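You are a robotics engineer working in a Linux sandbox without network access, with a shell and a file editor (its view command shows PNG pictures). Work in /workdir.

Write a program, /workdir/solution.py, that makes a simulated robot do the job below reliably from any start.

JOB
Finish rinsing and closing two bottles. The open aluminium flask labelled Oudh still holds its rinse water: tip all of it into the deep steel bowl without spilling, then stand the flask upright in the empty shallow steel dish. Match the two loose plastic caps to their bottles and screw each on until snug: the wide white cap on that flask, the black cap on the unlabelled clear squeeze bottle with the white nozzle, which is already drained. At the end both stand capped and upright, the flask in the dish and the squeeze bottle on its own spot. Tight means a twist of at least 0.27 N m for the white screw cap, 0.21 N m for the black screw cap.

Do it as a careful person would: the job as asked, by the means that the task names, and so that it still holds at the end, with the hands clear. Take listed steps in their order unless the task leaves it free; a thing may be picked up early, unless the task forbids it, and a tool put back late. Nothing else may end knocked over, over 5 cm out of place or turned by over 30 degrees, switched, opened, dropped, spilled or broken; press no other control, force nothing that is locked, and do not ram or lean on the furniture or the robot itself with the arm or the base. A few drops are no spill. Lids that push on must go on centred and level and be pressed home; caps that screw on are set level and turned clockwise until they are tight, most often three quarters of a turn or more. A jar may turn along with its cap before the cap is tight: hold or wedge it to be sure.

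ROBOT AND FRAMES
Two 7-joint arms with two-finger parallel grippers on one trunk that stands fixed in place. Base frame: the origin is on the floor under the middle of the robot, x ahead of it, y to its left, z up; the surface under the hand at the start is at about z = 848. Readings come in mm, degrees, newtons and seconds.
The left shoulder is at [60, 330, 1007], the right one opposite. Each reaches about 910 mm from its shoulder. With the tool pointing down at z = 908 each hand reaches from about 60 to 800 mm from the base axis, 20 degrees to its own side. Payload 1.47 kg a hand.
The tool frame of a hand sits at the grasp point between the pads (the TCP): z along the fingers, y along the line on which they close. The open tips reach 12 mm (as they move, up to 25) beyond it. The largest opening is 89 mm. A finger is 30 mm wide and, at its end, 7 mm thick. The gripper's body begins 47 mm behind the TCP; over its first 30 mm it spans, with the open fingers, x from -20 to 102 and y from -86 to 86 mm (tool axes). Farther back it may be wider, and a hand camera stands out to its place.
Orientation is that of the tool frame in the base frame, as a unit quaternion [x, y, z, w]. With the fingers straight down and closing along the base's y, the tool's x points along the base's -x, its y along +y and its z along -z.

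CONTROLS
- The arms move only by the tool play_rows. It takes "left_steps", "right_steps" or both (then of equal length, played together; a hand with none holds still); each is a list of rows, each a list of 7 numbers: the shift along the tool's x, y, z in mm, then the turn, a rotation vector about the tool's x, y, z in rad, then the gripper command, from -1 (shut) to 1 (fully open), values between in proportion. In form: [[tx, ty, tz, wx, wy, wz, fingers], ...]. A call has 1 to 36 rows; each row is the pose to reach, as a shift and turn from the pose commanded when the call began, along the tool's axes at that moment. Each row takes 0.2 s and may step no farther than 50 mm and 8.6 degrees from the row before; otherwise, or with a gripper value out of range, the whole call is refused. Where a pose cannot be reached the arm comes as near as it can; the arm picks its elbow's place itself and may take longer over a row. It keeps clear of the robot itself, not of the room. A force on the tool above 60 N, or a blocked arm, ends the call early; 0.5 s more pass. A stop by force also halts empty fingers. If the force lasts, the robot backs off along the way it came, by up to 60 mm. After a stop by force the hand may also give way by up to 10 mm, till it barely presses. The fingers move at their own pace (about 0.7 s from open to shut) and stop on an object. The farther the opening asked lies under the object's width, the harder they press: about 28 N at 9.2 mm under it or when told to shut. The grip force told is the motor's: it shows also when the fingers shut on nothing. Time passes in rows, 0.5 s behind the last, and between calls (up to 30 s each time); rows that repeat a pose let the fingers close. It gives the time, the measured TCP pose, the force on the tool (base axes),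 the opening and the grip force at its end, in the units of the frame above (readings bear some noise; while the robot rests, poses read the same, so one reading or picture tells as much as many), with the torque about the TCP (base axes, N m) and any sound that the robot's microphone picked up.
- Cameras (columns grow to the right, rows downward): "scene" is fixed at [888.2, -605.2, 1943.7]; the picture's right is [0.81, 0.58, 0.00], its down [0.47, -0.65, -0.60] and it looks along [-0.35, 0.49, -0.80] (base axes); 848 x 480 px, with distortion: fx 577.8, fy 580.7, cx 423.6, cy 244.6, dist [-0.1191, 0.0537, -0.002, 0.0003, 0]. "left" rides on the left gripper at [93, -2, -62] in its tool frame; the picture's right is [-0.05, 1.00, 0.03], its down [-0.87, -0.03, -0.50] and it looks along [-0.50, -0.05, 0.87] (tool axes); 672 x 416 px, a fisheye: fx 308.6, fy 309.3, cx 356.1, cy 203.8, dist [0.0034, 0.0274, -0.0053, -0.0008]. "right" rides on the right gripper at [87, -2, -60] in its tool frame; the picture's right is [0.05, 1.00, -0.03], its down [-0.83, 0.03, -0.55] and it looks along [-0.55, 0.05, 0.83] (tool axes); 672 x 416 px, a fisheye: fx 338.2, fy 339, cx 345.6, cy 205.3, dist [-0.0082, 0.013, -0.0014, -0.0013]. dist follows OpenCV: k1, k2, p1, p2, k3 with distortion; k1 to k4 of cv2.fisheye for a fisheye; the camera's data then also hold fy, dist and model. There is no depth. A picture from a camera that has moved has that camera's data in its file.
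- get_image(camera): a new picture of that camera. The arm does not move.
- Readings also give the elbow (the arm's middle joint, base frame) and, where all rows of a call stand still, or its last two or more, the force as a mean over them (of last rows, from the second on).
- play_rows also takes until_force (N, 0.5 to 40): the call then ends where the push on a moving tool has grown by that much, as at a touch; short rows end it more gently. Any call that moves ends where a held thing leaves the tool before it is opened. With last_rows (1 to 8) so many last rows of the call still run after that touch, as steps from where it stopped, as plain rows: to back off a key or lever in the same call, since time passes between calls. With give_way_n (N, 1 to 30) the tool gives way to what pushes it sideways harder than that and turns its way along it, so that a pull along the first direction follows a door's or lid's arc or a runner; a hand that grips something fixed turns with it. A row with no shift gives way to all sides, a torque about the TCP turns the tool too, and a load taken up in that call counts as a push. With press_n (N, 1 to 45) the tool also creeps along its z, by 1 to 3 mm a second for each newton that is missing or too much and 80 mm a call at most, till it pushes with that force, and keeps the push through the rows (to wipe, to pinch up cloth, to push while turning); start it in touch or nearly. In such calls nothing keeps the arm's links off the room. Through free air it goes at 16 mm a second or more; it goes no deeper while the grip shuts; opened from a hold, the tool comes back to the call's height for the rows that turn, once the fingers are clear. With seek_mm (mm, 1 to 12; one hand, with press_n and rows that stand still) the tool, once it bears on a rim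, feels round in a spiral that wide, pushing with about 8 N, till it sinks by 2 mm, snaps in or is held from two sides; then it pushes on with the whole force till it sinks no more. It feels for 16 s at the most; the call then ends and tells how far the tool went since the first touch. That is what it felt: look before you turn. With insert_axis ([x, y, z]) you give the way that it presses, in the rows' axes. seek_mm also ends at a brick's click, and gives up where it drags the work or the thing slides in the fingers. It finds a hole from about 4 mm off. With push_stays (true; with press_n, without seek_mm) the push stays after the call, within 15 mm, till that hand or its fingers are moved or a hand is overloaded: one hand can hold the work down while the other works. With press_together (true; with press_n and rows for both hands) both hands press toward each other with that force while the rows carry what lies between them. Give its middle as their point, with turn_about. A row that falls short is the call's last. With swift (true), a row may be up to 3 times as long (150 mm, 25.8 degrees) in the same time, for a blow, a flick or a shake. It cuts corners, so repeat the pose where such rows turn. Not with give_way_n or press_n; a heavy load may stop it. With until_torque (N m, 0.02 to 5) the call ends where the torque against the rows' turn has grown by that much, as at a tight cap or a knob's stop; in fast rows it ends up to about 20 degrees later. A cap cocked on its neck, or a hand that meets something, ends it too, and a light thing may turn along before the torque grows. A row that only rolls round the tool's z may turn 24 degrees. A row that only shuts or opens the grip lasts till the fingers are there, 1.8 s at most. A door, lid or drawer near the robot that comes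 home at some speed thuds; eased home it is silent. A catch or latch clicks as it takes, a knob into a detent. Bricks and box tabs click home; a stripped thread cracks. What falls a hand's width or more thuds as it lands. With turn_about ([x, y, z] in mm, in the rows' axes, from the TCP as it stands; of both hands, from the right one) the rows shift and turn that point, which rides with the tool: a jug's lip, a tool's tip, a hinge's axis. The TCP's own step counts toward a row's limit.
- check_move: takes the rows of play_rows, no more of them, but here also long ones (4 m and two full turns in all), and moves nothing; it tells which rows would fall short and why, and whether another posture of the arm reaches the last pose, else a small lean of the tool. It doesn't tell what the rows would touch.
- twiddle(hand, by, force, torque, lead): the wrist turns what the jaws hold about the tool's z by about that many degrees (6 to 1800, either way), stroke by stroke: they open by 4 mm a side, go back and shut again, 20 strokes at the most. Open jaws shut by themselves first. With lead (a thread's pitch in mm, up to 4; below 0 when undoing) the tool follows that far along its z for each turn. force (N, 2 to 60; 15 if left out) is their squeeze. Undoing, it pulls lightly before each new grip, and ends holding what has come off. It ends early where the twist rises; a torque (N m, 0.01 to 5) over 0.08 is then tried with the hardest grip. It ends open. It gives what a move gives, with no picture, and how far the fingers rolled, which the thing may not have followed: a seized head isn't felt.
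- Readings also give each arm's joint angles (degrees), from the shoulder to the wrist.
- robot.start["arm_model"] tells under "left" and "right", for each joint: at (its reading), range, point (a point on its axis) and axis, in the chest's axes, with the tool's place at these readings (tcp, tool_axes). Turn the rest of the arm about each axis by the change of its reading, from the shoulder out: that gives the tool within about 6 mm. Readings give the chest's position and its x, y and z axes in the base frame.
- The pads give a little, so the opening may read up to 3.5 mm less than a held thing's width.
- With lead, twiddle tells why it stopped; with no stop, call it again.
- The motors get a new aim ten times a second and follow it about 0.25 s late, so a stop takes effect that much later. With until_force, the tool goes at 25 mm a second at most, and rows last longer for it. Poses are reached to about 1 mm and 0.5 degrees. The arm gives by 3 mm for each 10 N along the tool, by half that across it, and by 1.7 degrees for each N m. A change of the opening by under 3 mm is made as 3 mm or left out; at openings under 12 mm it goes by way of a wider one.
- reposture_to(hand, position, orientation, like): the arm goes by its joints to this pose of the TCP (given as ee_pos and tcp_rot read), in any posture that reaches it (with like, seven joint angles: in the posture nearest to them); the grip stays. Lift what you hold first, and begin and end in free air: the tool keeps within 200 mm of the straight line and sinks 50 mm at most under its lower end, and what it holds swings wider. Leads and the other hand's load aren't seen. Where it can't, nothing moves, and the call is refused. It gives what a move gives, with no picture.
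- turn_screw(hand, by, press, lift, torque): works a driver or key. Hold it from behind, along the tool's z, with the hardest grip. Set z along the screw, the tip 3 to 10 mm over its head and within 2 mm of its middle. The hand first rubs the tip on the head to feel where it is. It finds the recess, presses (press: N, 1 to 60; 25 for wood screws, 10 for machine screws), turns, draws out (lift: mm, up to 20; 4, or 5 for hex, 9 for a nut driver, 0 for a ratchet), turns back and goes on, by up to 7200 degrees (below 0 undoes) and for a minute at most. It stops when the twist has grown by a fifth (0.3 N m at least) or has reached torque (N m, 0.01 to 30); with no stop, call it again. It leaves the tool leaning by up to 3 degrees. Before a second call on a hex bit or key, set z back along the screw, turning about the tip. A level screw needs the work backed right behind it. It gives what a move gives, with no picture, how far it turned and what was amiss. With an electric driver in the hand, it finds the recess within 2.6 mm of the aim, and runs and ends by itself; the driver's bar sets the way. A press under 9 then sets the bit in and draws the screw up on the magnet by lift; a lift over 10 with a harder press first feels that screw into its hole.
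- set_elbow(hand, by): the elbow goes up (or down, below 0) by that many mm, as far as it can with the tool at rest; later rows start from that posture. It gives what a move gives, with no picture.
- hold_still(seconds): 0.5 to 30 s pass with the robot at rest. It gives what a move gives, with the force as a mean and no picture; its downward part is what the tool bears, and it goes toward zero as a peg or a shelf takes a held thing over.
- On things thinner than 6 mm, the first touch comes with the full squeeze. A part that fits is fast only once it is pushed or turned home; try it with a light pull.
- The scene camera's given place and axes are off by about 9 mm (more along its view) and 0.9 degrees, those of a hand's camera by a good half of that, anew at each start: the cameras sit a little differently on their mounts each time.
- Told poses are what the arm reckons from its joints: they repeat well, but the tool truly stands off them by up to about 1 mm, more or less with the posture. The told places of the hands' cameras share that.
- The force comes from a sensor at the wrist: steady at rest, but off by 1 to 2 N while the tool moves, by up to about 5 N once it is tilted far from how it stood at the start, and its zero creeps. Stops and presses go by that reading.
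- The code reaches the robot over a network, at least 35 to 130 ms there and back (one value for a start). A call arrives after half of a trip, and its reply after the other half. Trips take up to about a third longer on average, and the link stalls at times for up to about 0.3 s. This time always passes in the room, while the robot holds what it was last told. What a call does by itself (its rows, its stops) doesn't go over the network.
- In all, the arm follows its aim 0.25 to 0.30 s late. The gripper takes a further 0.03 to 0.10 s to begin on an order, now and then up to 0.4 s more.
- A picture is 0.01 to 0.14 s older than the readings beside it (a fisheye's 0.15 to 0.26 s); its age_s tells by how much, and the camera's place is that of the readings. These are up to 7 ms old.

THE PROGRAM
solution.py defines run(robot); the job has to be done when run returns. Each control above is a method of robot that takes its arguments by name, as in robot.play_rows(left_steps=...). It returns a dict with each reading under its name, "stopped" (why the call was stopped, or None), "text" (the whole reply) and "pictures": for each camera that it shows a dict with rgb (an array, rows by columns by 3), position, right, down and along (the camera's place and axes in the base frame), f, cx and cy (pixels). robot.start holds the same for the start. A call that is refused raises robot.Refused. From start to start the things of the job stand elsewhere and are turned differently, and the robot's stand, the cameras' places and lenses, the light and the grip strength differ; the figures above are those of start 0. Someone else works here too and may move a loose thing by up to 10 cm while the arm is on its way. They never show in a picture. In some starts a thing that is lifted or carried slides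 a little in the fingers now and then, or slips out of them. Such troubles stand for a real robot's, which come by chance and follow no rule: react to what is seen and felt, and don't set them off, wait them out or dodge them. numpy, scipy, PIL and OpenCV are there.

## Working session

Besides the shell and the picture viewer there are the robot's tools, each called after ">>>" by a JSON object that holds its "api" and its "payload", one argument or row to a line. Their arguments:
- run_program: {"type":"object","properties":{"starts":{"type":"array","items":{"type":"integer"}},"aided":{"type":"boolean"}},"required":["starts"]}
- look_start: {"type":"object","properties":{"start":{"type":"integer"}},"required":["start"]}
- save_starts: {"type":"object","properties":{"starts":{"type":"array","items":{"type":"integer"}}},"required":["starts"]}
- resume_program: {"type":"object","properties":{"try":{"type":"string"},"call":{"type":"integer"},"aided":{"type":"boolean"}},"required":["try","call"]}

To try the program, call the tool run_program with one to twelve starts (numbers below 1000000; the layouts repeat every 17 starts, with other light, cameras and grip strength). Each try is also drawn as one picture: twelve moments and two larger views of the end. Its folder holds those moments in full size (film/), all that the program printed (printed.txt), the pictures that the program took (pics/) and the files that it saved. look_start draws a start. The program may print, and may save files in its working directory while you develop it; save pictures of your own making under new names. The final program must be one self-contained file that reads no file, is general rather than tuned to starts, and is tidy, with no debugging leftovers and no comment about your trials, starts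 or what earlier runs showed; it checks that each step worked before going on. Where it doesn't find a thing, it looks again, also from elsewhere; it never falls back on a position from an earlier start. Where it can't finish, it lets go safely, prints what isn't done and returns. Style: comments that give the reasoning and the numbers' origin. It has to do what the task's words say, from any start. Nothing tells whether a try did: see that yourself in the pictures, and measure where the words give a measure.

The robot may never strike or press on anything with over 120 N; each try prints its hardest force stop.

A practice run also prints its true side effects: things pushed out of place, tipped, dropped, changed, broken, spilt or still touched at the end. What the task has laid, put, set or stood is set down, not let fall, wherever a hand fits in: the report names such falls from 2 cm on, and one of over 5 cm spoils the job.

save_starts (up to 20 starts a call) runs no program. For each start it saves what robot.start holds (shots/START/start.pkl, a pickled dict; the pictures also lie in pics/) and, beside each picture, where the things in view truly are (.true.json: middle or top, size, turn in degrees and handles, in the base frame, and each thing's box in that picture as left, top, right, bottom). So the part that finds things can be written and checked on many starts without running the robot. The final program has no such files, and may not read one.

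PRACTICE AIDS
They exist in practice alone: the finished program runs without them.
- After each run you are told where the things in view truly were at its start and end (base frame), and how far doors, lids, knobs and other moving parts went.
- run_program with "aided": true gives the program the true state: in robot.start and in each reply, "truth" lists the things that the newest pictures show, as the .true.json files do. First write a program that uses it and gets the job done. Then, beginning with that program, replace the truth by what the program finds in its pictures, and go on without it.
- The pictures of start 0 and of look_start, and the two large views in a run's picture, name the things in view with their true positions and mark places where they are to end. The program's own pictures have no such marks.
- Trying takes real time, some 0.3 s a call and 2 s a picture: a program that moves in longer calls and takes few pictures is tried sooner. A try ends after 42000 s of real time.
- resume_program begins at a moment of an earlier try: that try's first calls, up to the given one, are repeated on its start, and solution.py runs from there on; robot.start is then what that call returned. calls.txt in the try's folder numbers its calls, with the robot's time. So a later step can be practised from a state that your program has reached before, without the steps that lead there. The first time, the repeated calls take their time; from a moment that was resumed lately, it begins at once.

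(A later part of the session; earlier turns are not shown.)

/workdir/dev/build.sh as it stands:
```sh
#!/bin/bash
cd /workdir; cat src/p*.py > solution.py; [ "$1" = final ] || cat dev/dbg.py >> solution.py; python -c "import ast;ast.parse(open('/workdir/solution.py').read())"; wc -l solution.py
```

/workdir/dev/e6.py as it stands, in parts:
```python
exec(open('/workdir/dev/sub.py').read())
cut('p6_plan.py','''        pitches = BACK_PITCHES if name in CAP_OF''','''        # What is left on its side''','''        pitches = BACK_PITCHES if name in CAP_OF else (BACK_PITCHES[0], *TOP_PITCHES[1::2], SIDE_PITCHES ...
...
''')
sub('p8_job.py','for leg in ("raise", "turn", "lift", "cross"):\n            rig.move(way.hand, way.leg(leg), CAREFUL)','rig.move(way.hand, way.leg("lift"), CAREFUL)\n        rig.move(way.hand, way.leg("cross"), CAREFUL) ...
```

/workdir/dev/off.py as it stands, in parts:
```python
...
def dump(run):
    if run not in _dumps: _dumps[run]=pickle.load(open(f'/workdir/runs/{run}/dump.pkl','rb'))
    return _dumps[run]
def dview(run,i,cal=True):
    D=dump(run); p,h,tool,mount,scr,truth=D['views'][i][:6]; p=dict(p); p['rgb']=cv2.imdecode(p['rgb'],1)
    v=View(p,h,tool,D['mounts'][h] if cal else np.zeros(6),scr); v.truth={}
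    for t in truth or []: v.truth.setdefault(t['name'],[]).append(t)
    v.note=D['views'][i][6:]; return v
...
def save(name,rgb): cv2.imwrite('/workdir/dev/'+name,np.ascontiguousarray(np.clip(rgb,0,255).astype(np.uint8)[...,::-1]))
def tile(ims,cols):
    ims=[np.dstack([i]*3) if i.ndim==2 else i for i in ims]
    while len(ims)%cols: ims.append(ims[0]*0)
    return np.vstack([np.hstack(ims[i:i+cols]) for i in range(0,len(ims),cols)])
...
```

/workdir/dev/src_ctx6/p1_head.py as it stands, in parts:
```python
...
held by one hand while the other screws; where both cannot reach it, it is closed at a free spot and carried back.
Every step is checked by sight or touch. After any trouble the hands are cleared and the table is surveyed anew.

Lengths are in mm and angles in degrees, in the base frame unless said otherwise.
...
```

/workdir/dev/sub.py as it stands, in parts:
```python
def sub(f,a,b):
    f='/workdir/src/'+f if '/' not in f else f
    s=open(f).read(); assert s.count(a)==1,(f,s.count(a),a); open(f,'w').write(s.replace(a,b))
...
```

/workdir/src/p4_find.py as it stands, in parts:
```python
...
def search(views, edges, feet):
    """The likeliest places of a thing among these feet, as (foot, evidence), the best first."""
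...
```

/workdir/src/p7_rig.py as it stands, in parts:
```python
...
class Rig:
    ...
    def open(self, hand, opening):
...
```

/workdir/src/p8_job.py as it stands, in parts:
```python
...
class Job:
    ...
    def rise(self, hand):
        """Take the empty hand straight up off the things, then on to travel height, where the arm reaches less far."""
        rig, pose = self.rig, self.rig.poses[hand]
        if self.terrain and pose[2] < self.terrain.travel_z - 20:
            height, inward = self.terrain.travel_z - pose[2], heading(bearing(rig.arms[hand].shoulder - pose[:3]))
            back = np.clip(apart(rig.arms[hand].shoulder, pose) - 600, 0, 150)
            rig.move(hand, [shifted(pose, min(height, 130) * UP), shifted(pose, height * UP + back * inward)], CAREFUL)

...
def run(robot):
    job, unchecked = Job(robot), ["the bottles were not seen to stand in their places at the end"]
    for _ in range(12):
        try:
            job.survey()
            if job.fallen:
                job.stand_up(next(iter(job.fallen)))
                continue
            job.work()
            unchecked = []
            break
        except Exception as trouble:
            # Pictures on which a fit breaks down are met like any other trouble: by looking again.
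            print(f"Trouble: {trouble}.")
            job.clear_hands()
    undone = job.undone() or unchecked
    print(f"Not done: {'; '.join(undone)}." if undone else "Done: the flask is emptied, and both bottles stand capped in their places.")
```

```bash
cd /workdir && n=$(grep -n "view 48" runs/048_start113/log.txt | cut -d: -f1); sed -n "$((n-22)),$((n+50))p" runs/048_start113/log.txt | sed 's/ q \[[^]]*\]//' | cut -c1-190; python - <<'E'
exec(open('/workdir/dev/off.py').read())
save('m.png',tile([dview('048_start113',i).rgb for i in (47,48,49,50)],2))
E
```

```text
approach Way(left 1.0 grip [474, 36, 779, -60, 58, 0, 0] q[27, 20, 0, 138, 136, 41, -163] | approach [439, 96, 1102, -60, 58, 0, 0] q[22, -35, 1, 146, 65, 35, -82] | lift [474, 36, 854, -60,
    308 t698 repost l [ 439.2   96.2 1102. ] yaw -60.0 F [-1.3, -0.2, 2.3] T [0.26, 0.05, 0.17] g 88.4 0N   
    309 t699 play_r l [ 439.2   96.3 1102.2] yaw -60.0 F [-1.4, -0.1, 2.2] T [0.25, 0.04, 0.17] g 88.4 0N   
    310 t701 play_r l [439.5  96.4 904.6] yaw -60.1 F [-1.3, 0.1, 2.2] T [0.24, 0.04, 0.15] g 88.4 0N   
    311 t702 hold_s l [439.2  96.5 904.4] yaw -60.0 F [-1.3, 0.1, 2.1] T [0.23, 0.04, 0.15] g 88.4 0N   
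      view 46 left
has_moved bottle view46
        refine ['capped bottle'] [477.4  30.5 724.4] -> [477.3  30.4 724.4] 0.88
  -> has_moved True
    313 t709 play_r l [473.9  34.8 778.9] yaw -60.0 F [-1.4, -0.1, 2.2] T [0.25, 0.04, 0.17] g 88.4 0N {'until_force': 6}  
    314 t710 play_r l [474.2  35.9 778.9] yaw -60.0 F [-1.5, 0.1, 2.5] T [0.24, 0.02, 0.17] g 43.1 28N   
put left [862.3 152.7 852.4]
carry left . None
    315 t713 play_r l [473.8  35.4 854. ] yaw -60.0 F [-1.1, -0.2, 2.0] T [0.26, 0.06, 0.14] g 43.1 28N   
has_slid left
    316 t714 hold_s l [474.1  35.7 854. ] yaw -60.0 F [-1.2, -0.2, 1.9] T [0.26, 0.04, 0.15] g 43.1 28N   
      view 47 left
        slide [-5.  -0.4 -1.6] -3.0 0.67
  -> has_slid False
    318 t721 play_r l [857.9 157.2 951.3] yaw -44.9 F [-1.1, 0.3, 1.8] T [0.16, 0.09, 0.09] g 42.9 28N   
has_slid left
    319 t722 hold_s l [857.8 157.  951.4] yaw -44.9 F [-1.2, 0.2, 1.7] T [0.16, 0.08, 0.09] g 42.9 28N   
      view 48 left
        slide [-10.8  -0.2  -7.4] -5.0 0.69
  -> has_slid True
    321 t724 play_r l [857.7 157.7 951.4] yaw -44.7 F [-1.4, 0.1, 2.0] T [0.21, 0.11, 0.13] g 42.9 28N   
has_slid left
    322 t725 hold_s l [857.7 157.2 951.7] yaw -44.9 F [-1.2, 0.1, 2.0] T [0.21, 0.11, 0.12] g 42.9 28N   
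      view 49 left
        slide [ 2.1 -0.4  2.5] 2.0 0.66
  -> has_slid False
    324 t726 play_r l [862.8 152.1 957.2] yaw -44.9 F [-1.4, 0.3, 2.1] T [0.2, 0.12, 0.12] g 42.9 28N   
has_slid left
    325 t728 hold_s l [862.7 152.2 957.5] yaw -44.9 F [-1.3, 0.2, 2.1] T [0.21, 0.13, 0.11] g 42.9 28N   
      view 50 left
        slide [ 0.4  0.4 -0.4] 0.0 0.67
  -> has_slid False
  -> carry Way(left 0.5 lift [858, 157, 952, -45, 63, 0, 0] q[13, 50, -10, 67, 88, 38, -99] | cross [863, 152, 957, -45, 63, 0, 0] q[13, 51, -11, 65, 87, 38, -97] | lower [863, 152, 912, -45
touch_down left [862.6 152.2 912.4 -45.   63.    0.    0. ] 25
    327 t729 play_r l [862.5 151.8 937.1] yaw -45.0 F [-1.1, 0.4, 2.2] T [0.21, 0.14, 0.08] g 42.9 28N {'until_force': 5}  
    328 t734 play_r l [862.9 152.2 910.7] yaw -44.9 F [-1.0, 0.3, 3.0] T [0.2, 0.14, 0.09] g 42.9 28N {'until_force': 3} stopped in row 22 (left hand): the force on the tool changed by as mu
  -> touch_down True
let_go left bottle
    329 t737 play_r l [862.9 152.3 910.5] yaw -44.9 F [-1.3, 0.4, 2.3] T [0.2, 0.13, 0.1] g 46.4 0N   
    330 t738 play_r l [862.9 152.3 910.5] yaw -44.9 F [-1.2, 0.3, 2.4] T [0.21, 0.14, 0.1] g 88.4 0N   
    331 t741 play_r l [ 813.7  201.8 1035.4] yaw -44.9 F [-1.2, 0.1, 2.3] T [0.21, 0.13, 0.11] g 88.4 0N   
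    332 t742 hold_s l [ 813.8  201.5 1035.4] yaw -44.9 F [-1.2, 0.1, 2.2] T [0.22, 0.13, 0.12] g 88.4 0N   
      view 51 left
has_moved bottle view51
        refine ['capped bottle'] [862.3 152.7 852.4] -> [867.6 147.4 852.4] 0.97
        refine ['capped bottle'] [865.3 146.7 852.4] -> [867.6 147.4 852.4] 0.97
        refine ['capped bottle'] [841.3  83.7 852.4] -> [843.   84.1 852.4] 0.48
        refine ['capped bottle'] [793.3 185.7 852.4] -> [793.6 185.3 852.4] 0.44
        refine ['capped bottle'] [769.3 161.7 852.4] -> [769.  161.1 852.4] 0.31
  -> has_moved True
    334 t744 play_r l [ 813.4  201.3 1103.4] yaw -44.9 F [-1.3, 0.2, 2.3] T [0.21, 0.13, 0.11] g 88.4 0N   
    335 t746 repost l [ 299.4  400.2 1150.2] yaw 0.1 F [-0.7, 0.1, -0.1] T [-0.02, -0.07, 0.0] g 88.4 0N   
inspect flask
post_lookout ['flask']
    336 t749 repost r [ 497.3 -245.7 1102.5] yaw 100.0 F [-0.5, 0.3, 0.1] T [0.0, 0.02, -0.06] g 88.9 0N   
  -> post_lookout right
    337 t750 hold_s r [ 497.1 -245.9 1102.2] yaw 100.0 F [-0.5, 0.6, 0.3] T [-0.07, 0.0, -0.05] g 88.9 0N   
      view 52 right
has_moved flask view52 10
        refine ['capped flask'] [469.8 -93.6 728.6] -> [469.3 -93.8 728.6] 0.62
  -> has_moved False
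    339 t753 repost r [ 299.7 -400.  1150. ] yaw 0.1 F [-0.2, 0.3, 0.4] T [-0.02, -0.04, -0.02] g 88.9 0N   
inspect bottle
post_lookout ['bottle']
    340 t756 repost l [ 760.2  107.8 1103. ] yaw 20.1 F [-0.1, 1.3, 0.6] T [-0.13, 0.05, -0.14] g 88.4 0N   
  -> post_lookout left
    341 t757 hold_s l [ 759.9  108.5 1102.5] yaw 20.1 F [-0.1, 1.1, 0.7] T [-0.12, 0.06, -0.11] g 88.4 0N   
      view 53 left
```

View /workdir/dev/m.png

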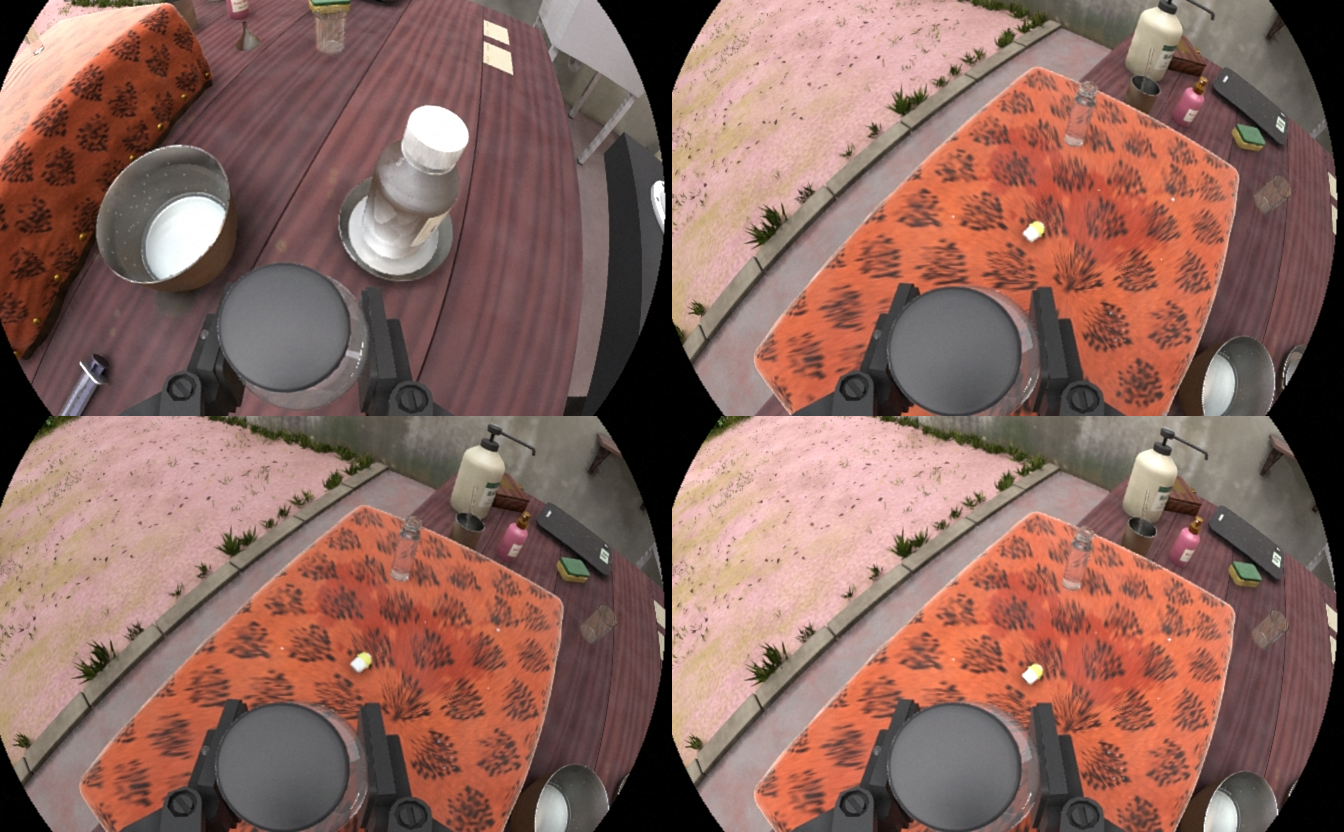

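```bash
cd /workdir && python - <<'E'
exec(open('dev/sub.py').read())
sub('p1_head.py','''Every step is checked by sight or touch. After any trouble the hands are cleared and the table is surveyed anew.
''','''Every step is checked by sight or touch. After any trouble the hands are cleared and the table is surveyed anew;
a thing that has fallen over is stood up, and an upturned cap is turned over between the hands.
''')
sub('p8_job.py','''    print(f"Not done: {'; '.join(undone)}." if undone else "Done: the flask is emptied, and both bottles stand capped in their places.")
''','''    if undone:
        print(f"Not done: {'; '.join(undone)}.")
    else:
        print("Done: the flask is emptied, and both bottles stand capped in their places.")
''')
sub('p8_job.py','"""Take the empty hand straight up','"""Take the hand straight up')
E
dev/build.sh final; python - <<'E'
import ast,re,collections
s=open('/workdir/solution.py').read(); t=ast.parse(s)
words=collections.Counter()
for n in ast.walk(t):
    if isinstance(n,ast.Name) and isinstance(n.ctx,ast.Load): words[n.id]+=1
    if isinstance(n,ast.Attribute) and isinstance(n.ctx,ast.Load): words[n.attr]+=1
    if isinstance(n,ast.Constant) and isinstance(n.value,str): words[n.value]+=1
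for n in ast.walk(t):
    if isinstance(n,(ast.FunctionDef,ast.ClassDef)) and not words[n.name] and not n.name.startswith('__'): print('unused def',n.name)
    if isinstance(n,ast.Attribute) and isinstance(n.ctx,ast.Store) and not words[n.attr]: print('unused attr',n.attr)
    if isinstance(n,ast.FunctionDef):
        loads={m.id for m in ast.walk(n) if isinstance(m,ast.Name) and isinstance(m.ctx,ast.Load)}
        st={m.id for m in ast.walk(n) if isinstance(m,ast.Name) and isinstance(m.ctx,ast.Store)}|{a.arg for a in n.args.args}
        u=st-loads-{'_','self'}
        if u: print('unused local',n.name,u)
for n in t.body:
    if isinstance(n,ast.Assign):
        for m in ast.walk(n):
            if isinstance(m,ast.Name) and isinstance(m.ctx,ast.Store) and not words[m.id]: print('unused global',m.id)
    if isinstance(n,(ast.Import,ast.ImportFrom)):
        for a in n.names:
            if not words[a.asname or a.name]: print('unused import',a.name)
print(re.findall(r'.*(?:open\(\"|pickle|truth|trial|earlier run|start \d).*',s))
E
rm -rf dev/src_ctx9; cp -r src dev/src_ctx9
```

```text
1764 solution.py
unused def run
[]
```

```bash
cd /workdir && dev/build.sh; df -h /workdir | tail -1
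```

```text
1850 solution.py
/dev/vda        252G  7.3G   74G   9% /
```

>>> {"api": "run_program", "payload": {
  "starts": [118,119,120,121,122,123,124,125]
}}

```text
start 118: the program ran to its end; ended at 733 s after 332 calls; force stops 0; side effects: none; picture: runs/049_start118/film.png
truly, at the start (base frame, mm): aluminium flask middle [528.0, -156.0, 775.0], turned -90.0 degrees; steel wash bowl middle [603.0, -19.0, 746.0], turned -1.0 degrees; steel drip dish middle [418.0, -136.0, 722.0], turned -90.0 degrees; plain plastic bottle middle [837.0, 65.0, 889.0], turned -90.0 degrees
truly, at the end (base frame, mm): aluminium flask middle [415.0, -134.0, 779.0], turned -64.0 degrees; steel wash bowl middle [603.0, -19.0, 746.0], turned -1.0 degrees; steel drip dish middle [419.0, -136.0, 722.0], turned -90.0 degrees; plain plastic bottle middle [836.0, 63.0, 889.0], turned -90.0 degrees; white screw cap middle [415.0, -134.0, 836.0], turned 44.0 degrees
truly, parts that move: syringe plunger slides from 0 (shut) to 58 (open) mm: -0 at the start, -0 to -0 on the way, -0 at the end; atomiser button slides from 0 (shut) to 6 (open) mm: -0 at the start, -0 to -0 on the way, -0 at the end; oil pump slides from 0 (shut) to 13 (open) mm: -0 at the start, -0 to -0 on the way, -0 at the end
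The white cap is tight: 0.45 N m after 272 degrees.
The black cap is tight: 0.38 N m after 449 degrees.
Done: the flask is emptied, and both bottles stand capped in their places.
robot 733 s, cpu 127 s, 479 MB

start 119: the program ran to its end; ended at 676 s after 312 calls; force stops 0; side effects: none; picture: runs/049_start119/film.png
truly, at the start (base frame, mm): aluminium flask middle [703.0, 102.0, 781.0], turned 97.0 degrees; steel wash bowl middle [639.0, -26.0, 752.0], turned 17.0 degrees; steel drip dish middle [815.0, 95.0, 728.0], turned 97.0 degrees; plain plastic bottle middle [421.0, -153.0, 895.0], turned 97.0 degrees; white nozzle middle [421.0, -153.0, 941.0], turned 97.0 degrees; roll-on bottle middle [349.0, 30.0, 882.0], turned 97.0 degrees; roller plug middle [386.0, -66.0, 855.0], turned -37.0 degrees; black screw cap middle [497.0, -194.0, 862.0], turned 97.0 degrees; atomiser button middle [449.0, 311.0, 817.0], slid to -0.0 (shut 0.0, open 6.0); oil pump middle [294.0, 441.0, 908.0], slid to -0.0 (shut 0.0, open 13.0); glass stirring rod middle [276.0, 288.0, 779.0], turned 46.0 degrees
truly, at the end (base frame, mm): aluminium flask middle [814.0, 96.0, 785.0], turned 100.0 degrees; steel wash bowl middle [639.0, -26.0, 752.0], turned 17.0 degrees; steel drip dish middle [815.0, 95.0, 728.0], turned 97.0 degrees; plain plastic bottle middle [422.0, -152.0, 895.0], turned 95.0 degrees; black screw cap middle [422.0, -152.0, 943.0], turned 1.0 degrees; pump bottle middle [280.0, 439.0, 801.0], turned 97.0 degrees; atomiser button middle [449.0, 311.0, 817.0], slid to -0.0 (shut 0.0, open 6.0); glass stirring rod middle [276.0, 288.0, 779.0], turned 46.0 degrees; steel tumbler middle [266.0, 278.0, 754.0], turned 46.0 degrees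; black screw cap middle [555.0, -429.0, 813.0], turned 100.0 degrees; black screw cap middle [536.0, -522.0, 813.0], turned 98.0 degrees; rose water atomiser middle [449.0, 311.0, 762.0], turned 127.0 degrees
truly, parts that move: atomiser button slides from 0 (shut) to 6 (open) mm: -0 at the start, -0 to -0 on the way, -0 at the end; oil pump slides from 0 (shut) to 13 (open) mm: -0 at the start, -0 to -0 on the way, -0 at the end; syringe plunger slides from 0 (shut) to 58 (open) mm: -0 at the start, -0 to -0 on the way, -0 at the end; gift case lid turns from 0 (shut) to 105 (open) degrees: -0 at the start, -0 to -0 on the way, -0 at the end
The white cap is tight: 0.49 N m after 271 degrees.
The black cap is tight: 0.37 N m after 450 degrees.
Done: the flask is emptied, and both bottles stand capped in their places.
robot 676 s, cpu 102 s, 480 MB

start 120: the program ran to its end; ended at 681 s after 326 calls; force stops 0; side effects: none; picture: runs/049_start120/film.png
truly, at the start (base frame, mm): aluminium flask middle [740.0, 70.0, 769.0], turned 97.0 degrees; steel wash bowl middle [705.0, -69.0, 741.0], turned -71.0 degrees; steel drip dish middle [852.0, 63.0, 717.0], turned 97.0 degrees; plain plastic bottle middle [459.0, -185.0, 884.0], turned 97.0 degrees; white nozzle middle [459.0, -185.0, 930.0], turned 97.0 degrees; roller plug middle [423.0, -99.0, 844.0], turned -37.0 degrees; roll-on bottle middle [386.0, -3.0, 871.0], turned 97.0 degrees; black screw cap middle [534.0, -227.0, 851.0], turned 97.0 degrees; oil pump middle [331.0, 408.0, 897.0], slid to -0.0 (shut 0.0, open 13.0); glass stirring rod middle [382.0, 271.0, 767.0], turned 131.0 degrees; atomiser button middle [523.0, 314.0, 806.0], slid to -0.0 (shut 0.0, open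 6.0); steel tumbler middle [392.0, 260.0, 743.0], turned 131.0 degrees; pump bottle middle [317.0, 407.0, 790.0], turned 97.0 degrees; rose water atomiser middle [523.0, 314.0, 751.0], turned 151.0 degrees
truly, at the end (base frame, mm): aluminium flask middle [850.0, 65.0, 773.0], turned 120.0 degrees; steel wash bowl middle [705.0, -69.0, 741.0], turned -71.0 degrees; steel drip dish middle [852.0, 63.0, 717.0], turned 97.0 degrees; plain plastic bottle middle [457.0, -187.0, 884.0], turned 95.0 degrees; oil pump middle [331.0, 408.0, 897.0], slid to -0.0 (shut 0.0, open 13.0); black screw cap middle [457.0, -187.0, 931.0], turned 5.0 degrees; pump bottle middle [317.0, 407.0, 790.0], turned 97.0 degrees; glass stirring rod middle [382.0, 271.0, 767.0], turned 131.0 degrees; atomiser button middle [523.0, 314.0, 806.0], slid to -0.0 (shut 0.0, open 6.0); gift case lid middle [316.0, 559.0, 744.0], turned to -0.0 degrees (shut 0.0, open 105.0); steel tumbler middle [392.0, 260.0, 743.0], turned 131.0 degrees; roller plug middle [423.0, -99.0, 844.0], turned -37.0 degrees
truly, parts that move: oil pump slides from 0 (shut) to 13 (open) mm: -0 at the start, -0 to -0 on the way, -0 at the end; atomiser button slides from 0 (shut) to 6 (open) mm: -0 at the start, -0 to -0 on the way, -0 at the end; kitchen scale tare button slides from 0 (shut) to 2 (open) mm: -0 at the start, -0 to -0 on the way, -0 at the end; gift case lid turns from 0 (shut) to 105 (open) degrees: -0 at the start, -0 to -0 on the way, -0 at the end; syringe plunger slides from 0 (shut) to 58 (open) mm: -0 at the start, -0 to -0 on the way, -0 at the end
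The white cap is tight: 0.48 N m after 272 degrees.
The black cap is tight: 0.34 N m after 454 degrees.
Done: the flask is emptied, and both bottles stand capped in their places.
robot 681 s, cpu 93 s, 449 MB

start 121: the program ran to its end; ended at 805 s after 354 calls; force stops 0; side effects: none; picture: runs/049_start121/film.png
truly, at the start (base frame, mm): aluminium flask middle [557.0, -153.0, 775.0], turned -89.0 degrees; steel wash bowl middle [581.0, -10.0, 747.0], turned 106.0 degrees; steel drip dish middle [447.0, -136.0, 723.0], turned -89.0 degrees; plain plastic bottle middle [862.0, 74.0, 890.0], turned -89.0 degrees; white screw cap middle [539.0, -243.0, 722.0], turned -89.0 degrees
truly, at the end (base frame, mm): aluminium flask middle [446.0, -135.0, 779.0], turned -106.0 degrees; steel wash bowl middle [581.0, -10.0, 747.0], turned 106.0 degrees; steel drip dish middle [447.0, -136.0, 723.0], turned -89.0 degrees; plain plastic bottle middle [862.0, 73.0, 890.0], turned -90.0 degrees; white screw cap middle [446.0, -135.0, 836.0], turned 60.0 degrees
truly, parts that move: syringe plunger slides from 0 (shut) to 58 (open) mm: -0 at the start, -0 to -0 on the way, -0 at the end; atomiser button slides from 0 (shut) to 6 (open) mm: -0 at the start, -0 to -0 on the way, -0 at the end; oil pump slides from 0 (shut) to 13 (open) mm: -0 at the start, -0 to -0 on the way, -0 at the end
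The white cap is tight: 0.45 N m after 275 degrees.
The black cap is tight: 0.34 N m after 462 degrees.
Done: the flask is emptied, and both bottles stand capped in their places.
robot 805 s, cpu 152 s, 503 MB

start 122: the program ran to its end; ended at 752 s after 336 calls; force stops 0; side effects: none; picture: runs/049_start122/film.png
truly, at the start (base frame, mm): aluminium flask middle [534.0, -194.0, 784.0], turned -94.0 degrees; steel wash bowl middle [618.0, -90.0, 756.0], turned -107.0 degrees; steel drip dish middle [425.0, -167.0, 732.0], turned -94.0 degrees; plain plastic bottle middle [858.0, 4.0, 899.0], turned -94.0 degrees; felt pen middle [558.0, 96.0, 727.0], turned 4.0 degrees; black screw cap middle [791.0, 59.0, 866.0], turned -94.0 degrees; syringe plunger middle [626.0, 84.0, 732.0], slid to -0.0 (shut 0.0, open 58.0); syringe middle [630.0, 102.0, 732.0], turned -100.0 degrees; roller plug middle [558.0, 235.0, 733.0], turned 103.0 degrees; white nozzle middle [858.0, 4.0, 945.0], turned -94.0 degrees
truly, at the end (base frame, mm): aluminium flask middle [424.0, -167.0, 788.0], turned -64.0 degrees; steel wash bowl middle [618.0, -90.0, 756.0], turned -107.0 degrees; steel drip dish middle [425.0, -167.0, 732.0], turned -94.0 degrees; plain plastic bottle middle [858.0, 2.0, 899.0], turned -79.0 degrees; white screw cap middle [424.0, -167.0, 845.0], turned 41.0 degrees
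truly, parts that move: syringe plunger slides from 0 (shut) to 58 (open) mm: -0 at the start, -0 to -0 on the way, -0 at the end; atomiser button slides from 0 (shut) to 6 (open) mm: -0 at the start, -0 to -0 on the way, -0 at the end; oil pump slides from 0 (shut) to 13 (open) mm: -0 at the start, -0 to -0 on the way, -0 at the end
The white cap is tight: 0.47 N m after 272 degrees.
The black cap is tight: 0.45 N m after 452 degrees.
Done: the flask is emptied, and both bottles stand capped in their places.
robot 752 s, cpu 122 s, 469 MB

start 123: the program ran to its end; ended at 774 s after 358 calls; force stops 0; side effects: none; picture: runs/049_start123/film.png
truly, at the start (base frame, mm): aluminium flask middle [727.0, 16.0, 772.0], turned 84.0 degrees; steel wash bowl middle [649.0, -117.0, 743.0], turned 65.0 degrees; steel drip dish middle [834.0, -15.0, 719.0], turned 84.0 degrees; plain plastic bottle middle [396.0, -169.0, 886.0], turned 84.0 degrees; white nozzle middle [396.0, -169.0, 932.0], turned 84.0 degrees; roll-on bottle middle [366.0, 25.0, 874.0], turned 84.0 degrees; roller plug middle [380.0, -77.0, 847.0], turned -50.0 degrees; black screw cap middle [460.0, -227.0, 854.0], turned 84.0 degrees; atomiser button middle [549.0, 242.0, 808.0], slid to -0.0 (shut 0.0, open 6.0); oil pump middle [404.0, 438.0, 899.0], slid to -0.0 (shut 0.0, open 13.0); glass stirring rod middle [331.0, 336.0, 770.0], turned 122.0 degrees; rose water atomiser middle [549.0, 242.0, 754.0], turned 125.0 degrees; steel tumbler middle [339.0, 323.0, 746.0], turned 122.0 degrees
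truly, at the end (base frame, mm): aluminium flask middle [833.0, -14.0, 776.0], turned 101.0 degrees; steel wash bowl middle [649.0, -117.0, 743.0], turned 65.0 degrees; steel drip dish middle [834.0, -15.0, 719.0], turned 84.0 degrees; plain plastic bottle middle [394.0, -168.0, 886.0], turned 80.0 degrees; oil pump middle [404.0, 438.0, 899.0], slid to -0.0 (shut 0.0, open 13.0); black screw cap middle [394.0, -168.0, 934.0], turned -10.0 degrees; pump bottle middle [390.0, 440.0, 793.0], turned 84.0 degrees; glass stirring rod middle [331.0, 336.0, 770.0], turned 122.0 degrees; black screw cap middle [464.0, -468.0, 804.0], turned 87.0 degrees; black screw cap middle [425.0, -555.0, 804.0], turned 85.0 degrees; steel tumbler middle [339.0, 323.0, 746.0], turned 122.0 degrees; attar stock bottle middle [464.0, -468.0, 756.0], turned 87.0 degrees; black screw cap middle [445.0, -647.0, 804.0], turned 84.0 degrees; gold cap middle [292.0, -666.0, 785.0], turned 136.0 degrees
truly, parts that move: atomiser button slides from 0 (shut) to 6 (open) mm: -0 at the start, -0 to -0 on the way, -0 at the end; oil pump slides from 0 (shut) to 13 (open) mm: -0 at the start, -0 to -0 on the way, -0 at the end; kitchen scale tare button slides from 0 (shut) to 2 (open) mm: -0 at the start, -0 to -0 on the way, -0 at the end; gift case lid turns from 0 (shut) to 105 (open) degrees: -0 at the start, -0 to -0 on the way, -0 at the end; syringe plunger slides from 0 (shut) to 58 (open) mm: -0 at the start, -0 to -0 on the way, -0 at the end
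The white cap is tight: 0.47 N m after 280 degrees.
The black cap is tight: 0.37 N m after 455 degrees.
Done: the flask is emptied, and both bottles stand capped in their places.
robot 774 s, cpu 125 s, 390 MB

start 124: the program ran to its end; ended at 694 s after 318 calls; force stops 0; side effects: none; picture: runs/049_start124/film.png
truly, at the start (base frame, mm): aluminium flask middle [704.0, 102.0, 786.0], turned 95.0 degrees; steel wash bowl middle [682.0, -67.0, 757.0], turned -164.0 degrees; steel drip dish middle [815.0, 91.0, 733.0], turned 95.0 degrees; plain plastic bottle middle [414.0, -143.0, 900.0], turned 95.0 degrees; white nozzle middle [414.0, -143.0, 946.0], turned 95.0 degrees; black screw cap middle [488.0, -188.0, 867.0], turned 95.0 degrees; roller plug middle [381.0, -56.0, 860.0], turned -39.0 degrees; roll-on bottle middle [348.0, 41.0, 888.0], turned 95.0 degrees; atomiser button middle [465.0, 302.0, 822.0], slid to -0.0 (shut 0.0, open 6.0)
truly, at the end (base frame, mm): aluminium flask middle [815.0, 91.0, 790.0], turned 138.0 degrees; steel wash bowl middle [682.0, -67.0, 757.0], turned -164.0 degrees; steel drip dish middle [815.0, 91.0, 733.0], turned 95.0 degrees; plain plastic bottle middle [413.0, -142.0, 900.0], turned 90.0 degrees; oil pump middle [307.0, 454.0, 913.0], slid to -0.0 (shut 0.0, open 13.0); black screw cap middle [413.0, -142.0, 948.0], turned 0.0 degrees; pump bottle middle [293.0, 453.0, 806.0], turned 95.0 degrees; glass stirring rod middle [274.0, 319.0, 784.0], turned 38.0 degrees; atomiser button middle [465.0, 302.0, 822.0], slid to -0.0 (shut 0.0, open 6.0); black screw cap middle [538.0, -424.0, 818.0], turned 98.0 degrees; steel tumbler middle [262.0, 310.0, 759.0], turned 38.0 degrees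; black screw cap middle [515.0, -516.0, 818.0], turned 96.0 degrees; gold cap middle [414.0, -624.0, 799.0], turned 145.0 degrees; rose water atomiser middle [465.0, 302.0, 767.0], turned 109.0 degrees; roll-on bottle middle [348.0, 41.0, 888.0], turned 95.0 degrees
truly, parts that move: atomiser button slides from 0 (shut) to 6 (open) mm: -0 at the start, -0 to -0 on the way, -0 at the end; oil pump slides from 0 (shut) to 13 (open) mm: -0 at the start, -0 to -0 on the way, -0 at the end; syringe plunger slides from 0 (shut) to 58 (open) mm: -0 at the start, -0 to -0 on the way, -0 at the end; gift case lid turns from 0 (shut) to 105 (open) degrees: -0 at the start, -0 to -0 on the way, -0 at the end
The white cap is tight: 0.44 N m after 276 degrees.
The black cap is tight: 0.38 N m after 454 degrees.
Done: the flask is emptied, and both bottles stand capped in their places.
robot 694 s, cpu 107 s, 493 MB

start 125: the program ran to its end; ended at 688 s after 319 calls; force stops 0; side effects: none; picture: runs/049_start125/film.png
truly, at the start (base frame, mm): aluminium flask middle [706.0, 28.0, 779.0], turned 83.0 degrees; steel wash bowl middle [616.0, -144.0, 751.0], turned -87.0 degrees; steel drip dish middle [813.0, -5.0, 727.0], turned 83.0 degrees; plain plastic bottle middle [373.0, -154.0, 894.0], turned 83.0 degrees; white nozzle middle [373.0, -154.0, 940.0], turned 83.0 degrees; roll-on bottle middle [345.0, 40.0, 881.0], turned 83.0 degrees; black screw cap middle [436.0, -212.0, 861.0], turned 83.0 degrees; roller plug middle [358.0, -62.0, 854.0], turned -51.0 degrees; atomiser button middle [447.0, 329.0, 816.0], slid to -0.0 (shut 0.0, open 6.0); oil pump middle [388.0, 453.0, 907.0], slid to -0.0 (shut 0.0, open 13.0)
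truly, at the end (base frame, mm): aluminium flask middle [812.0, -6.0, 783.0], turned 51.0 degrees; steel wash bowl middle [616.0, -144.0, 751.0], turned -87.0 degrees; steel drip dish middle [813.0, -5.0, 727.0], turned 83.0 degrees; plain plastic bottle middle [372.0, -154.0, 894.0], turned 84.0 degrees; oil pump middle [388.0, 453.0, 907.0], slid to -0.0 (shut 0.0, open 13.0); black screw cap middle [372.0, -154.0, 942.0], turned 8.0 degrees; black screw cap middle [438.0, -454.0, 811.0], turned 87.0 degrees; atomiser button middle [447.0, 329.0, 816.0], slid to -0.0 (shut 0.0, open 6.0); pump bottle middle [374.0, 455.0, 800.0], turned 83.0 degrees; glass stirring rod middle [310.0, 355.0, 778.0], turned 136.0 degrees; black screw cap middle [397.0, -540.0, 811.0], turned 85.0 degrees; steel tumbler middle [320.0, 345.0, 753.0], turned 136.0 degrees; attar stock bottle middle [438.0, -454.0, 764.0], turned 87.0 degrees; black screw cap middle [416.0, -633.0, 811.0], turned 83.0 degrees; gold cap middle [279.0, -633.0, 792.0], turned 59.0 degrees; rose water atomiser middle [447.0, 329.0, 761.0], turned 101.0 degrees
truly, parts that move: atomiser button slides from 0 (shut) to 6 (open) mm: -0 at the start, -0 to -0 on the way, -0 at the end; oil pump slides from 0 (shut) to 13 (open) mm: -0 at the start, -0 to -0 on the way, -0 at the end; kitchen scale tare button slides from 0 (shut) to 2 (open) mm: -0 at the start, -0 to -0 on the way, -0 at the end; gift case lid turns from 0 (shut) to 105 (open) degrees: -0 at the start, -0 to -0 on the way, -0 at the end; syringe plunger slides from 0 (shut) to 58 (open) mm: -0 at the start, -0 to -0 on the way, -0 at the end
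The white cap is tight: 0.52 N m after 273 degrees.
The black cap is tight: 0.40 N m after 455 degrees.
Done: the flask is emptied, and both bottles stand capped in their places.
robot 688 s, cpu 139 s, 406 MB
```

View /workdir/runs/049_start125/film.png

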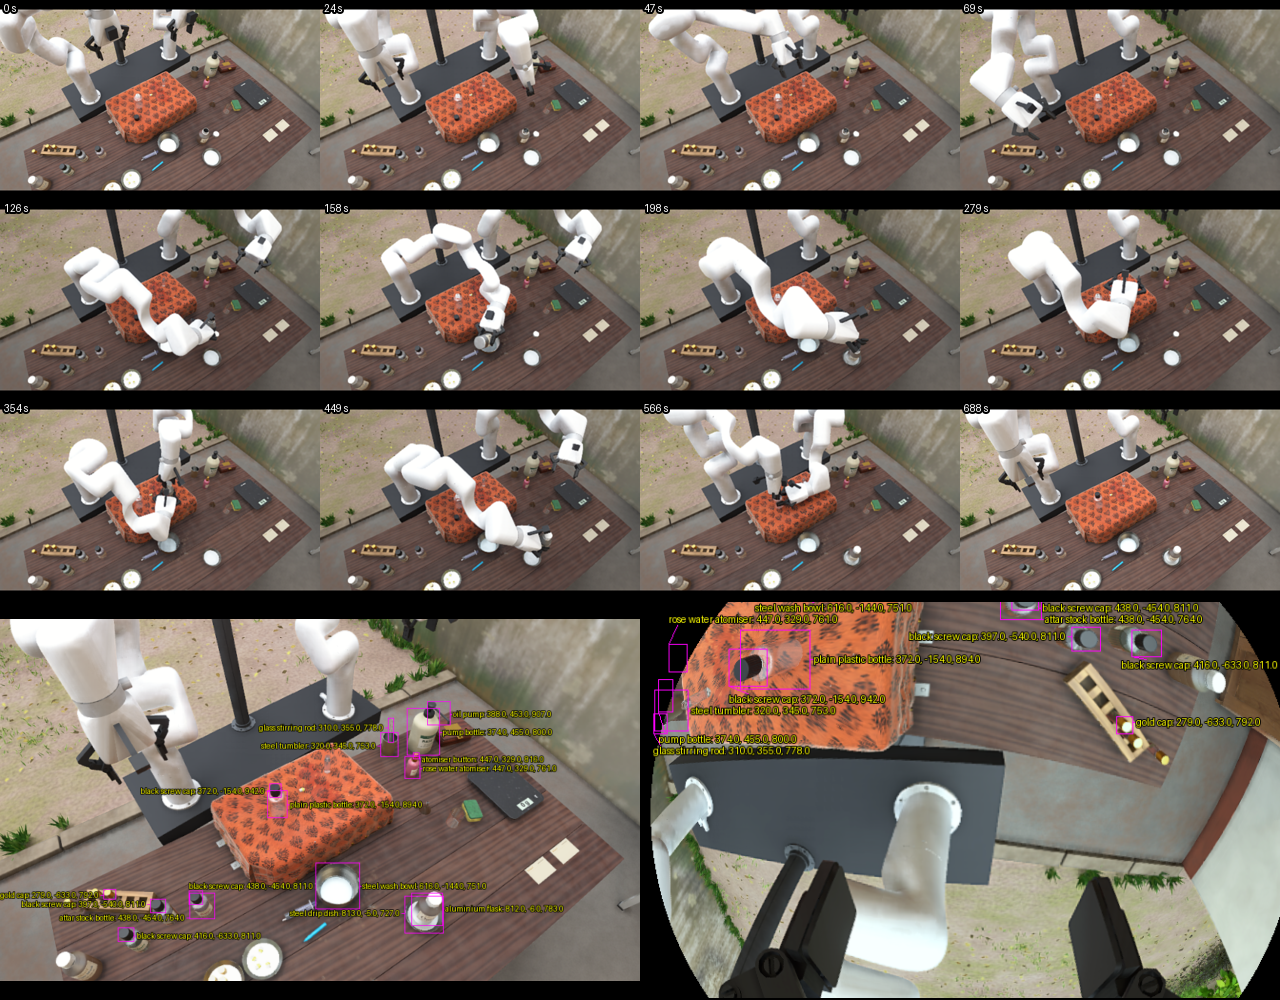

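```bash
cd /workdir && python - <<'E'
import re,glob
for f in sorted(glob.glob('runs/04[89]*/log.txt')):
    L=open(f).read().splitlines(); i=next(k for k,l in enumerate(L) if l.startswith('pour')); j=next(k for k,l in enumerate(L) if '-> pour' in l)
    print(f[5:17],[re.search(r'F (\[.*?\])',l).group(1) for l in L[i:j] if 'hold_s' in l], sum('has_slid True' in l for l in L), sum('seek_mm' in l for l in L))
E
n=$(grep -n "^pour" runs/049_start125/log.txt | cut -d: -f1); sed -n "$((n-8)),$((n+32))p" runs/049_start125/log.txt | grep -E "^    [0-9]" | sed 's/ q \[[^]]*\]//' | cut -c1-150
```

```text
048_start112 ['[0.3, 0.8, -1.1]', '[0.0, 1.1, -0.8]', '[-0.1, 1.1, -0.6]', '[0.3, 1.6, -0.2]', '[0.1, 1.1, -0.1]'] 0 2
048_start113 ['[-0.1, 1.1, -1.0]', '[0.2, 0.8, -1.2]', '[0.0, 0.8, -1.4]', '[1.2, 1.0, 0.0]', '[0.2, 0.8, -0.4]'] 1 2
048_start114 ['[0.4, 0.0, -0.9]', '[0.1, 0.1, -1.0]', '[0.3, 0.1, -1.2]', '[0.3, -0.1, -0.1]', '[0.2, 0.1, -0.3]'] 0 2
048_start115 ['[0.2, 0.4, -1.1]', '[0.4, 0.3, -0.9]', '[0.3, 0.2, -1.2]', '[0.2, 0.1, -0.9]', '[0.0, 0.2, -0.6]'] 0 5
048_start116 ['[0.4, 0.2, -0.7]', '[0.4, -0.3, -0.7]', '[0.4, -0.3, -0.9]', '[0.7, 0.0, -0.1]', '[0.6, 0.1, -0.4]'] 6 0
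048_start117 ['[0.0, -0.3, -0.8]', '[0.0, -0.3, -0.4]', '[-0.2, 0.0, -0.3]', '[0.4, -0.2, 0.0]', '[-0.2, -0.1, 0.0]'] 0 1
049_start118 ['[-0.3, -0.5, -0.9]', '[-0.4, -0.5, -0.7]', '[-0.4, -0.5, -0.8]', '[-0.4, -0.8, -0.6]', '[-0.4, -0.4, -0.4]'] 1 1
049_start119 ['[0.2, -0.2, -0.9]', '[0.0, -0.1, -0.9]', '[0.1, -0.2, -0.7]', '[-0.2, -0.2, -1.2]', '[-0.7, 0.1, -0.8]'] 0 2
049_start120 ['[-0.3, 0.3, -1.9]', '[-0.1, 0.2, -1.5]', '[-0.2, 0.2, -1.6]', '[0.3, 0.0, -1.1]', '[-0.2, 0.4, -1.4]'] 2 2
049_start121 ['[0.6, 1.3, 0.3]', '[0.4, 1.5, 0.6]', '[0.4, 1.3, 0.4]', '[1.6, 1.0, 1.5]', '[0.6, 1.2, 0.9]'] 0 2
049_start122 ['[0.0, -0.5, -0.7]', '[0.4, -0.2, -1.2]', '[0.0, -0.3, -1.2]', '[0.4, -0.5, -0.9]', '[0.2, -0.6, -1.0]'] 1 2
049_start123 ['[0.5, 0.8, -0.8]', '[0.0, 0.5, -0.7]', '[0.3, 0.6, -0.8]', '[0.9, 2.9, 0.1]', '[0.3, 0.8, -0.3]'] 0 2
049_start124 ['[0.5, -0.3, -0.6]', '[0.3, 0.1, -0.3]', '[0.4, 0.0, -0.2]', '[0.6, -0.2, -0.5]', '[0.6, -0.2, -0.3]'] 0 2
049_start125 ['[0.6, 0.3, -1.4]', '[0.5, 0.6, -1.3]', '[0.6, 0.5, -1.1]', '[0.5, 0.5, -1.2]', '[0.2, 0.4, -1.3]', '[0.4, 0.6, -1.2]', '[-0.5, 0.1, -1.6]', '[0.5, 0.3, -1.0]'] 0 1
    62 t119 play_r r [706.3  21.8 775.7] yaw 95.7 F [0.8, 0.1, -0.4] T [0.04, 0.06, 0.1] g 88.7 0N {'until_force': 6}  
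    63 t120 play_r r [706.4  21.3 775.6] yaw 95.7 F [0.7, 0.2, -0.4] T [0.05, 0.07, 0.08] g 56.0 28N   
    64 t121 hold_s r [706.4  21.3 775.6] yaw 95.7 F [0.6, 0.0, -0.3] T [0.06, 0.06, 0.08] g 56.0 28N   
    66 t126 play_r r [706.8  21.4 895.7] yaw 95.8 F [0.6, 0.4, -1.5] T [0.08, 0.05, 0.07] g 56.0 28N   
    67 t127 hold_s r [706.7  21.6 895.5] yaw 95.8 F [0.6, 0.3, -1.4] T [0.07, 0.05, 0.07] g 56.0 28N   
    69 t131 play_r r [ 628.8 -148.6  895.4] yaw 66.0 F [0.6, 0.6, -1.1] T [0.0, 0.02, 0.03] g 56.0 28N   
    70 t132 hold_s r [ 628.3 -149.1  895.2] yaw 66.2 F [0.5, 0.6, -1.3] T [0.03, 0.0, 0.02] g 56.0 28N   
    72 t133 hold_s r [ 628.3 -148.9  895.3] yaw 66.2 F [0.6, 0.5, -1.1] T [0.02, 0.01, 0.04] g 56.0 28N   
    74 t135 play_r r [ 628.3 -149.   895.3] yaw 66.2 F [0.6, 0.7, -1.3] T [0.02, 0.01, 0.02] g 56.0 28N   
    75 t136 hold_s r [ 628.3 -148.9  895.3] yaw 66.2 F [0.5, 0.5, -1.2] T [0.03, 0.0, 0.03] g 56.0 28N   
    77 t138 play_r r [ 635.3 -150.6  894.8] yaw 66.2 F [0.4, 0.6, -1.3] T [0.03, -0.02, 0.01] g 56.0 28N   
    78 t139 hold_s r [ 635.  -150.3  894.9] yaw 66.2 F [0.2, 0.4, -1.3] T [0.04, -0.02, -0.01] g 56.0 27N   
```

```bash
cd /workdir && python - <<'E'
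import re,glob,numpy as np
for f in sorted(glob.glob('runs/04[89]*/log.txt')+glob.glob('runs/02[89]*/log.txt')):
    L=open(f).read().splitlines(); o=[]
    for k,l in enumerate(L):
        if re.match('has_moved (bowl|dish)',l):
            m=re.findall(r'\[([-\d. ]+)\]',L[k+1]); a,b=[np.array(x.split(),float) for x in m[:2]]
            o.append('%s%s:%.0f/%s'%(l.split()[1][0],l.split()[2][4:],np.linalg.norm(a-b),L[k+1].split()[-1][1:]))
    print(f[5:17],*o)
E
python - <<'E'
exec(open('/workdir/dev/off.py').read())
D=dump('049_start125'); idx=[i for i,v in enumerate(D['views']) if v[1]=='left' and 'empty_flask' in v[6]['where']]; print(idx)
ims=[]
for i in idx[:2]:
    v=dview('049_start125',i); im=v.rgb.astype(float); im[~v.valid]*=(1,0.6,1); ims.append(im)
save('m.png',tile(ims,2))
E
```

```text
028_start101 b19:1/.72 b22:1/.55 d26:1/.59
028_start102 b19:1/.76 b22:2/.56 d26:0/.68 d40:0/.70
028_start103 b19:1/.59 b22:6/.37 d26:2/.56 d42:1/.58
028_start104 b19:2/.71 b22:2/.48 d26:3/.61
028_start105 b19:2/.78 b22:2/.54 d26:1/.71
028_start106 b19:2/.58 b22:5/.54 d26:1/.79 d65:1/.61
029_start106 b19:2/.56 b22:4/.52 d26:2/.82 d44:2/.78
029_start107 b19:1/.73 b22:3/.54 d26:0/.62 d40:1/.70
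029_start108 b19:1/.53 b22:2/.33 d26:4/.72
029_start109 b19:0/.74 b39:0/.75 b43:1/.50 d47:2/.69
029_start110 b19:1/.71 b23:1/.44 d29:1/.65
029_start111 b19:3/.47 b22:7/.40 d26:0/.79 d40:1/.76
048_start112 b19:2/.70 b22:3/.68 d26:2/.63
048_start113 b19:1/.71 b22:1/.52 d26:2/.66
048_start114 b19:2/.64 b22:2/.41 d26:2/.66 d40:1/.70
048_start115 b19:6/.51 b22:3/.45 d26:1/.71 d42:2/.69
048_start116 b19:1/.61 b22:3/.32 d26:2/.60 d43:1/.66
048_start117 b19:1/.68 b22:1/.46 d26:2/.60 d40:1/.62
049_start118 b19:1/.67 b22:0/.44 d26:3/.49
049_start119 b19:1/.65 b22:3/.46 d26:2/.58 d40:1/.74
049_start120 b19:2/.58 b22:5/.33 d28:2/.52 d44:2/.53
049_start121 b19:1/.78 b22:1/.71 d26:1/.86
049_start122 b19:1/.74 b22:2/.56 d26:1/.60
049_start123 b19:5/.48 b22:4/.46 d26:1/.73 d44:0/.66
049_start124 b19:1/.65 b22:3/.45 d26:0/.61 d40:1/.61
049_start125 b19:0/.56 b22:7/.39 b25:1/.40 d29:0/.64 d43:1/.70
[19, 22, 25, 29]
```

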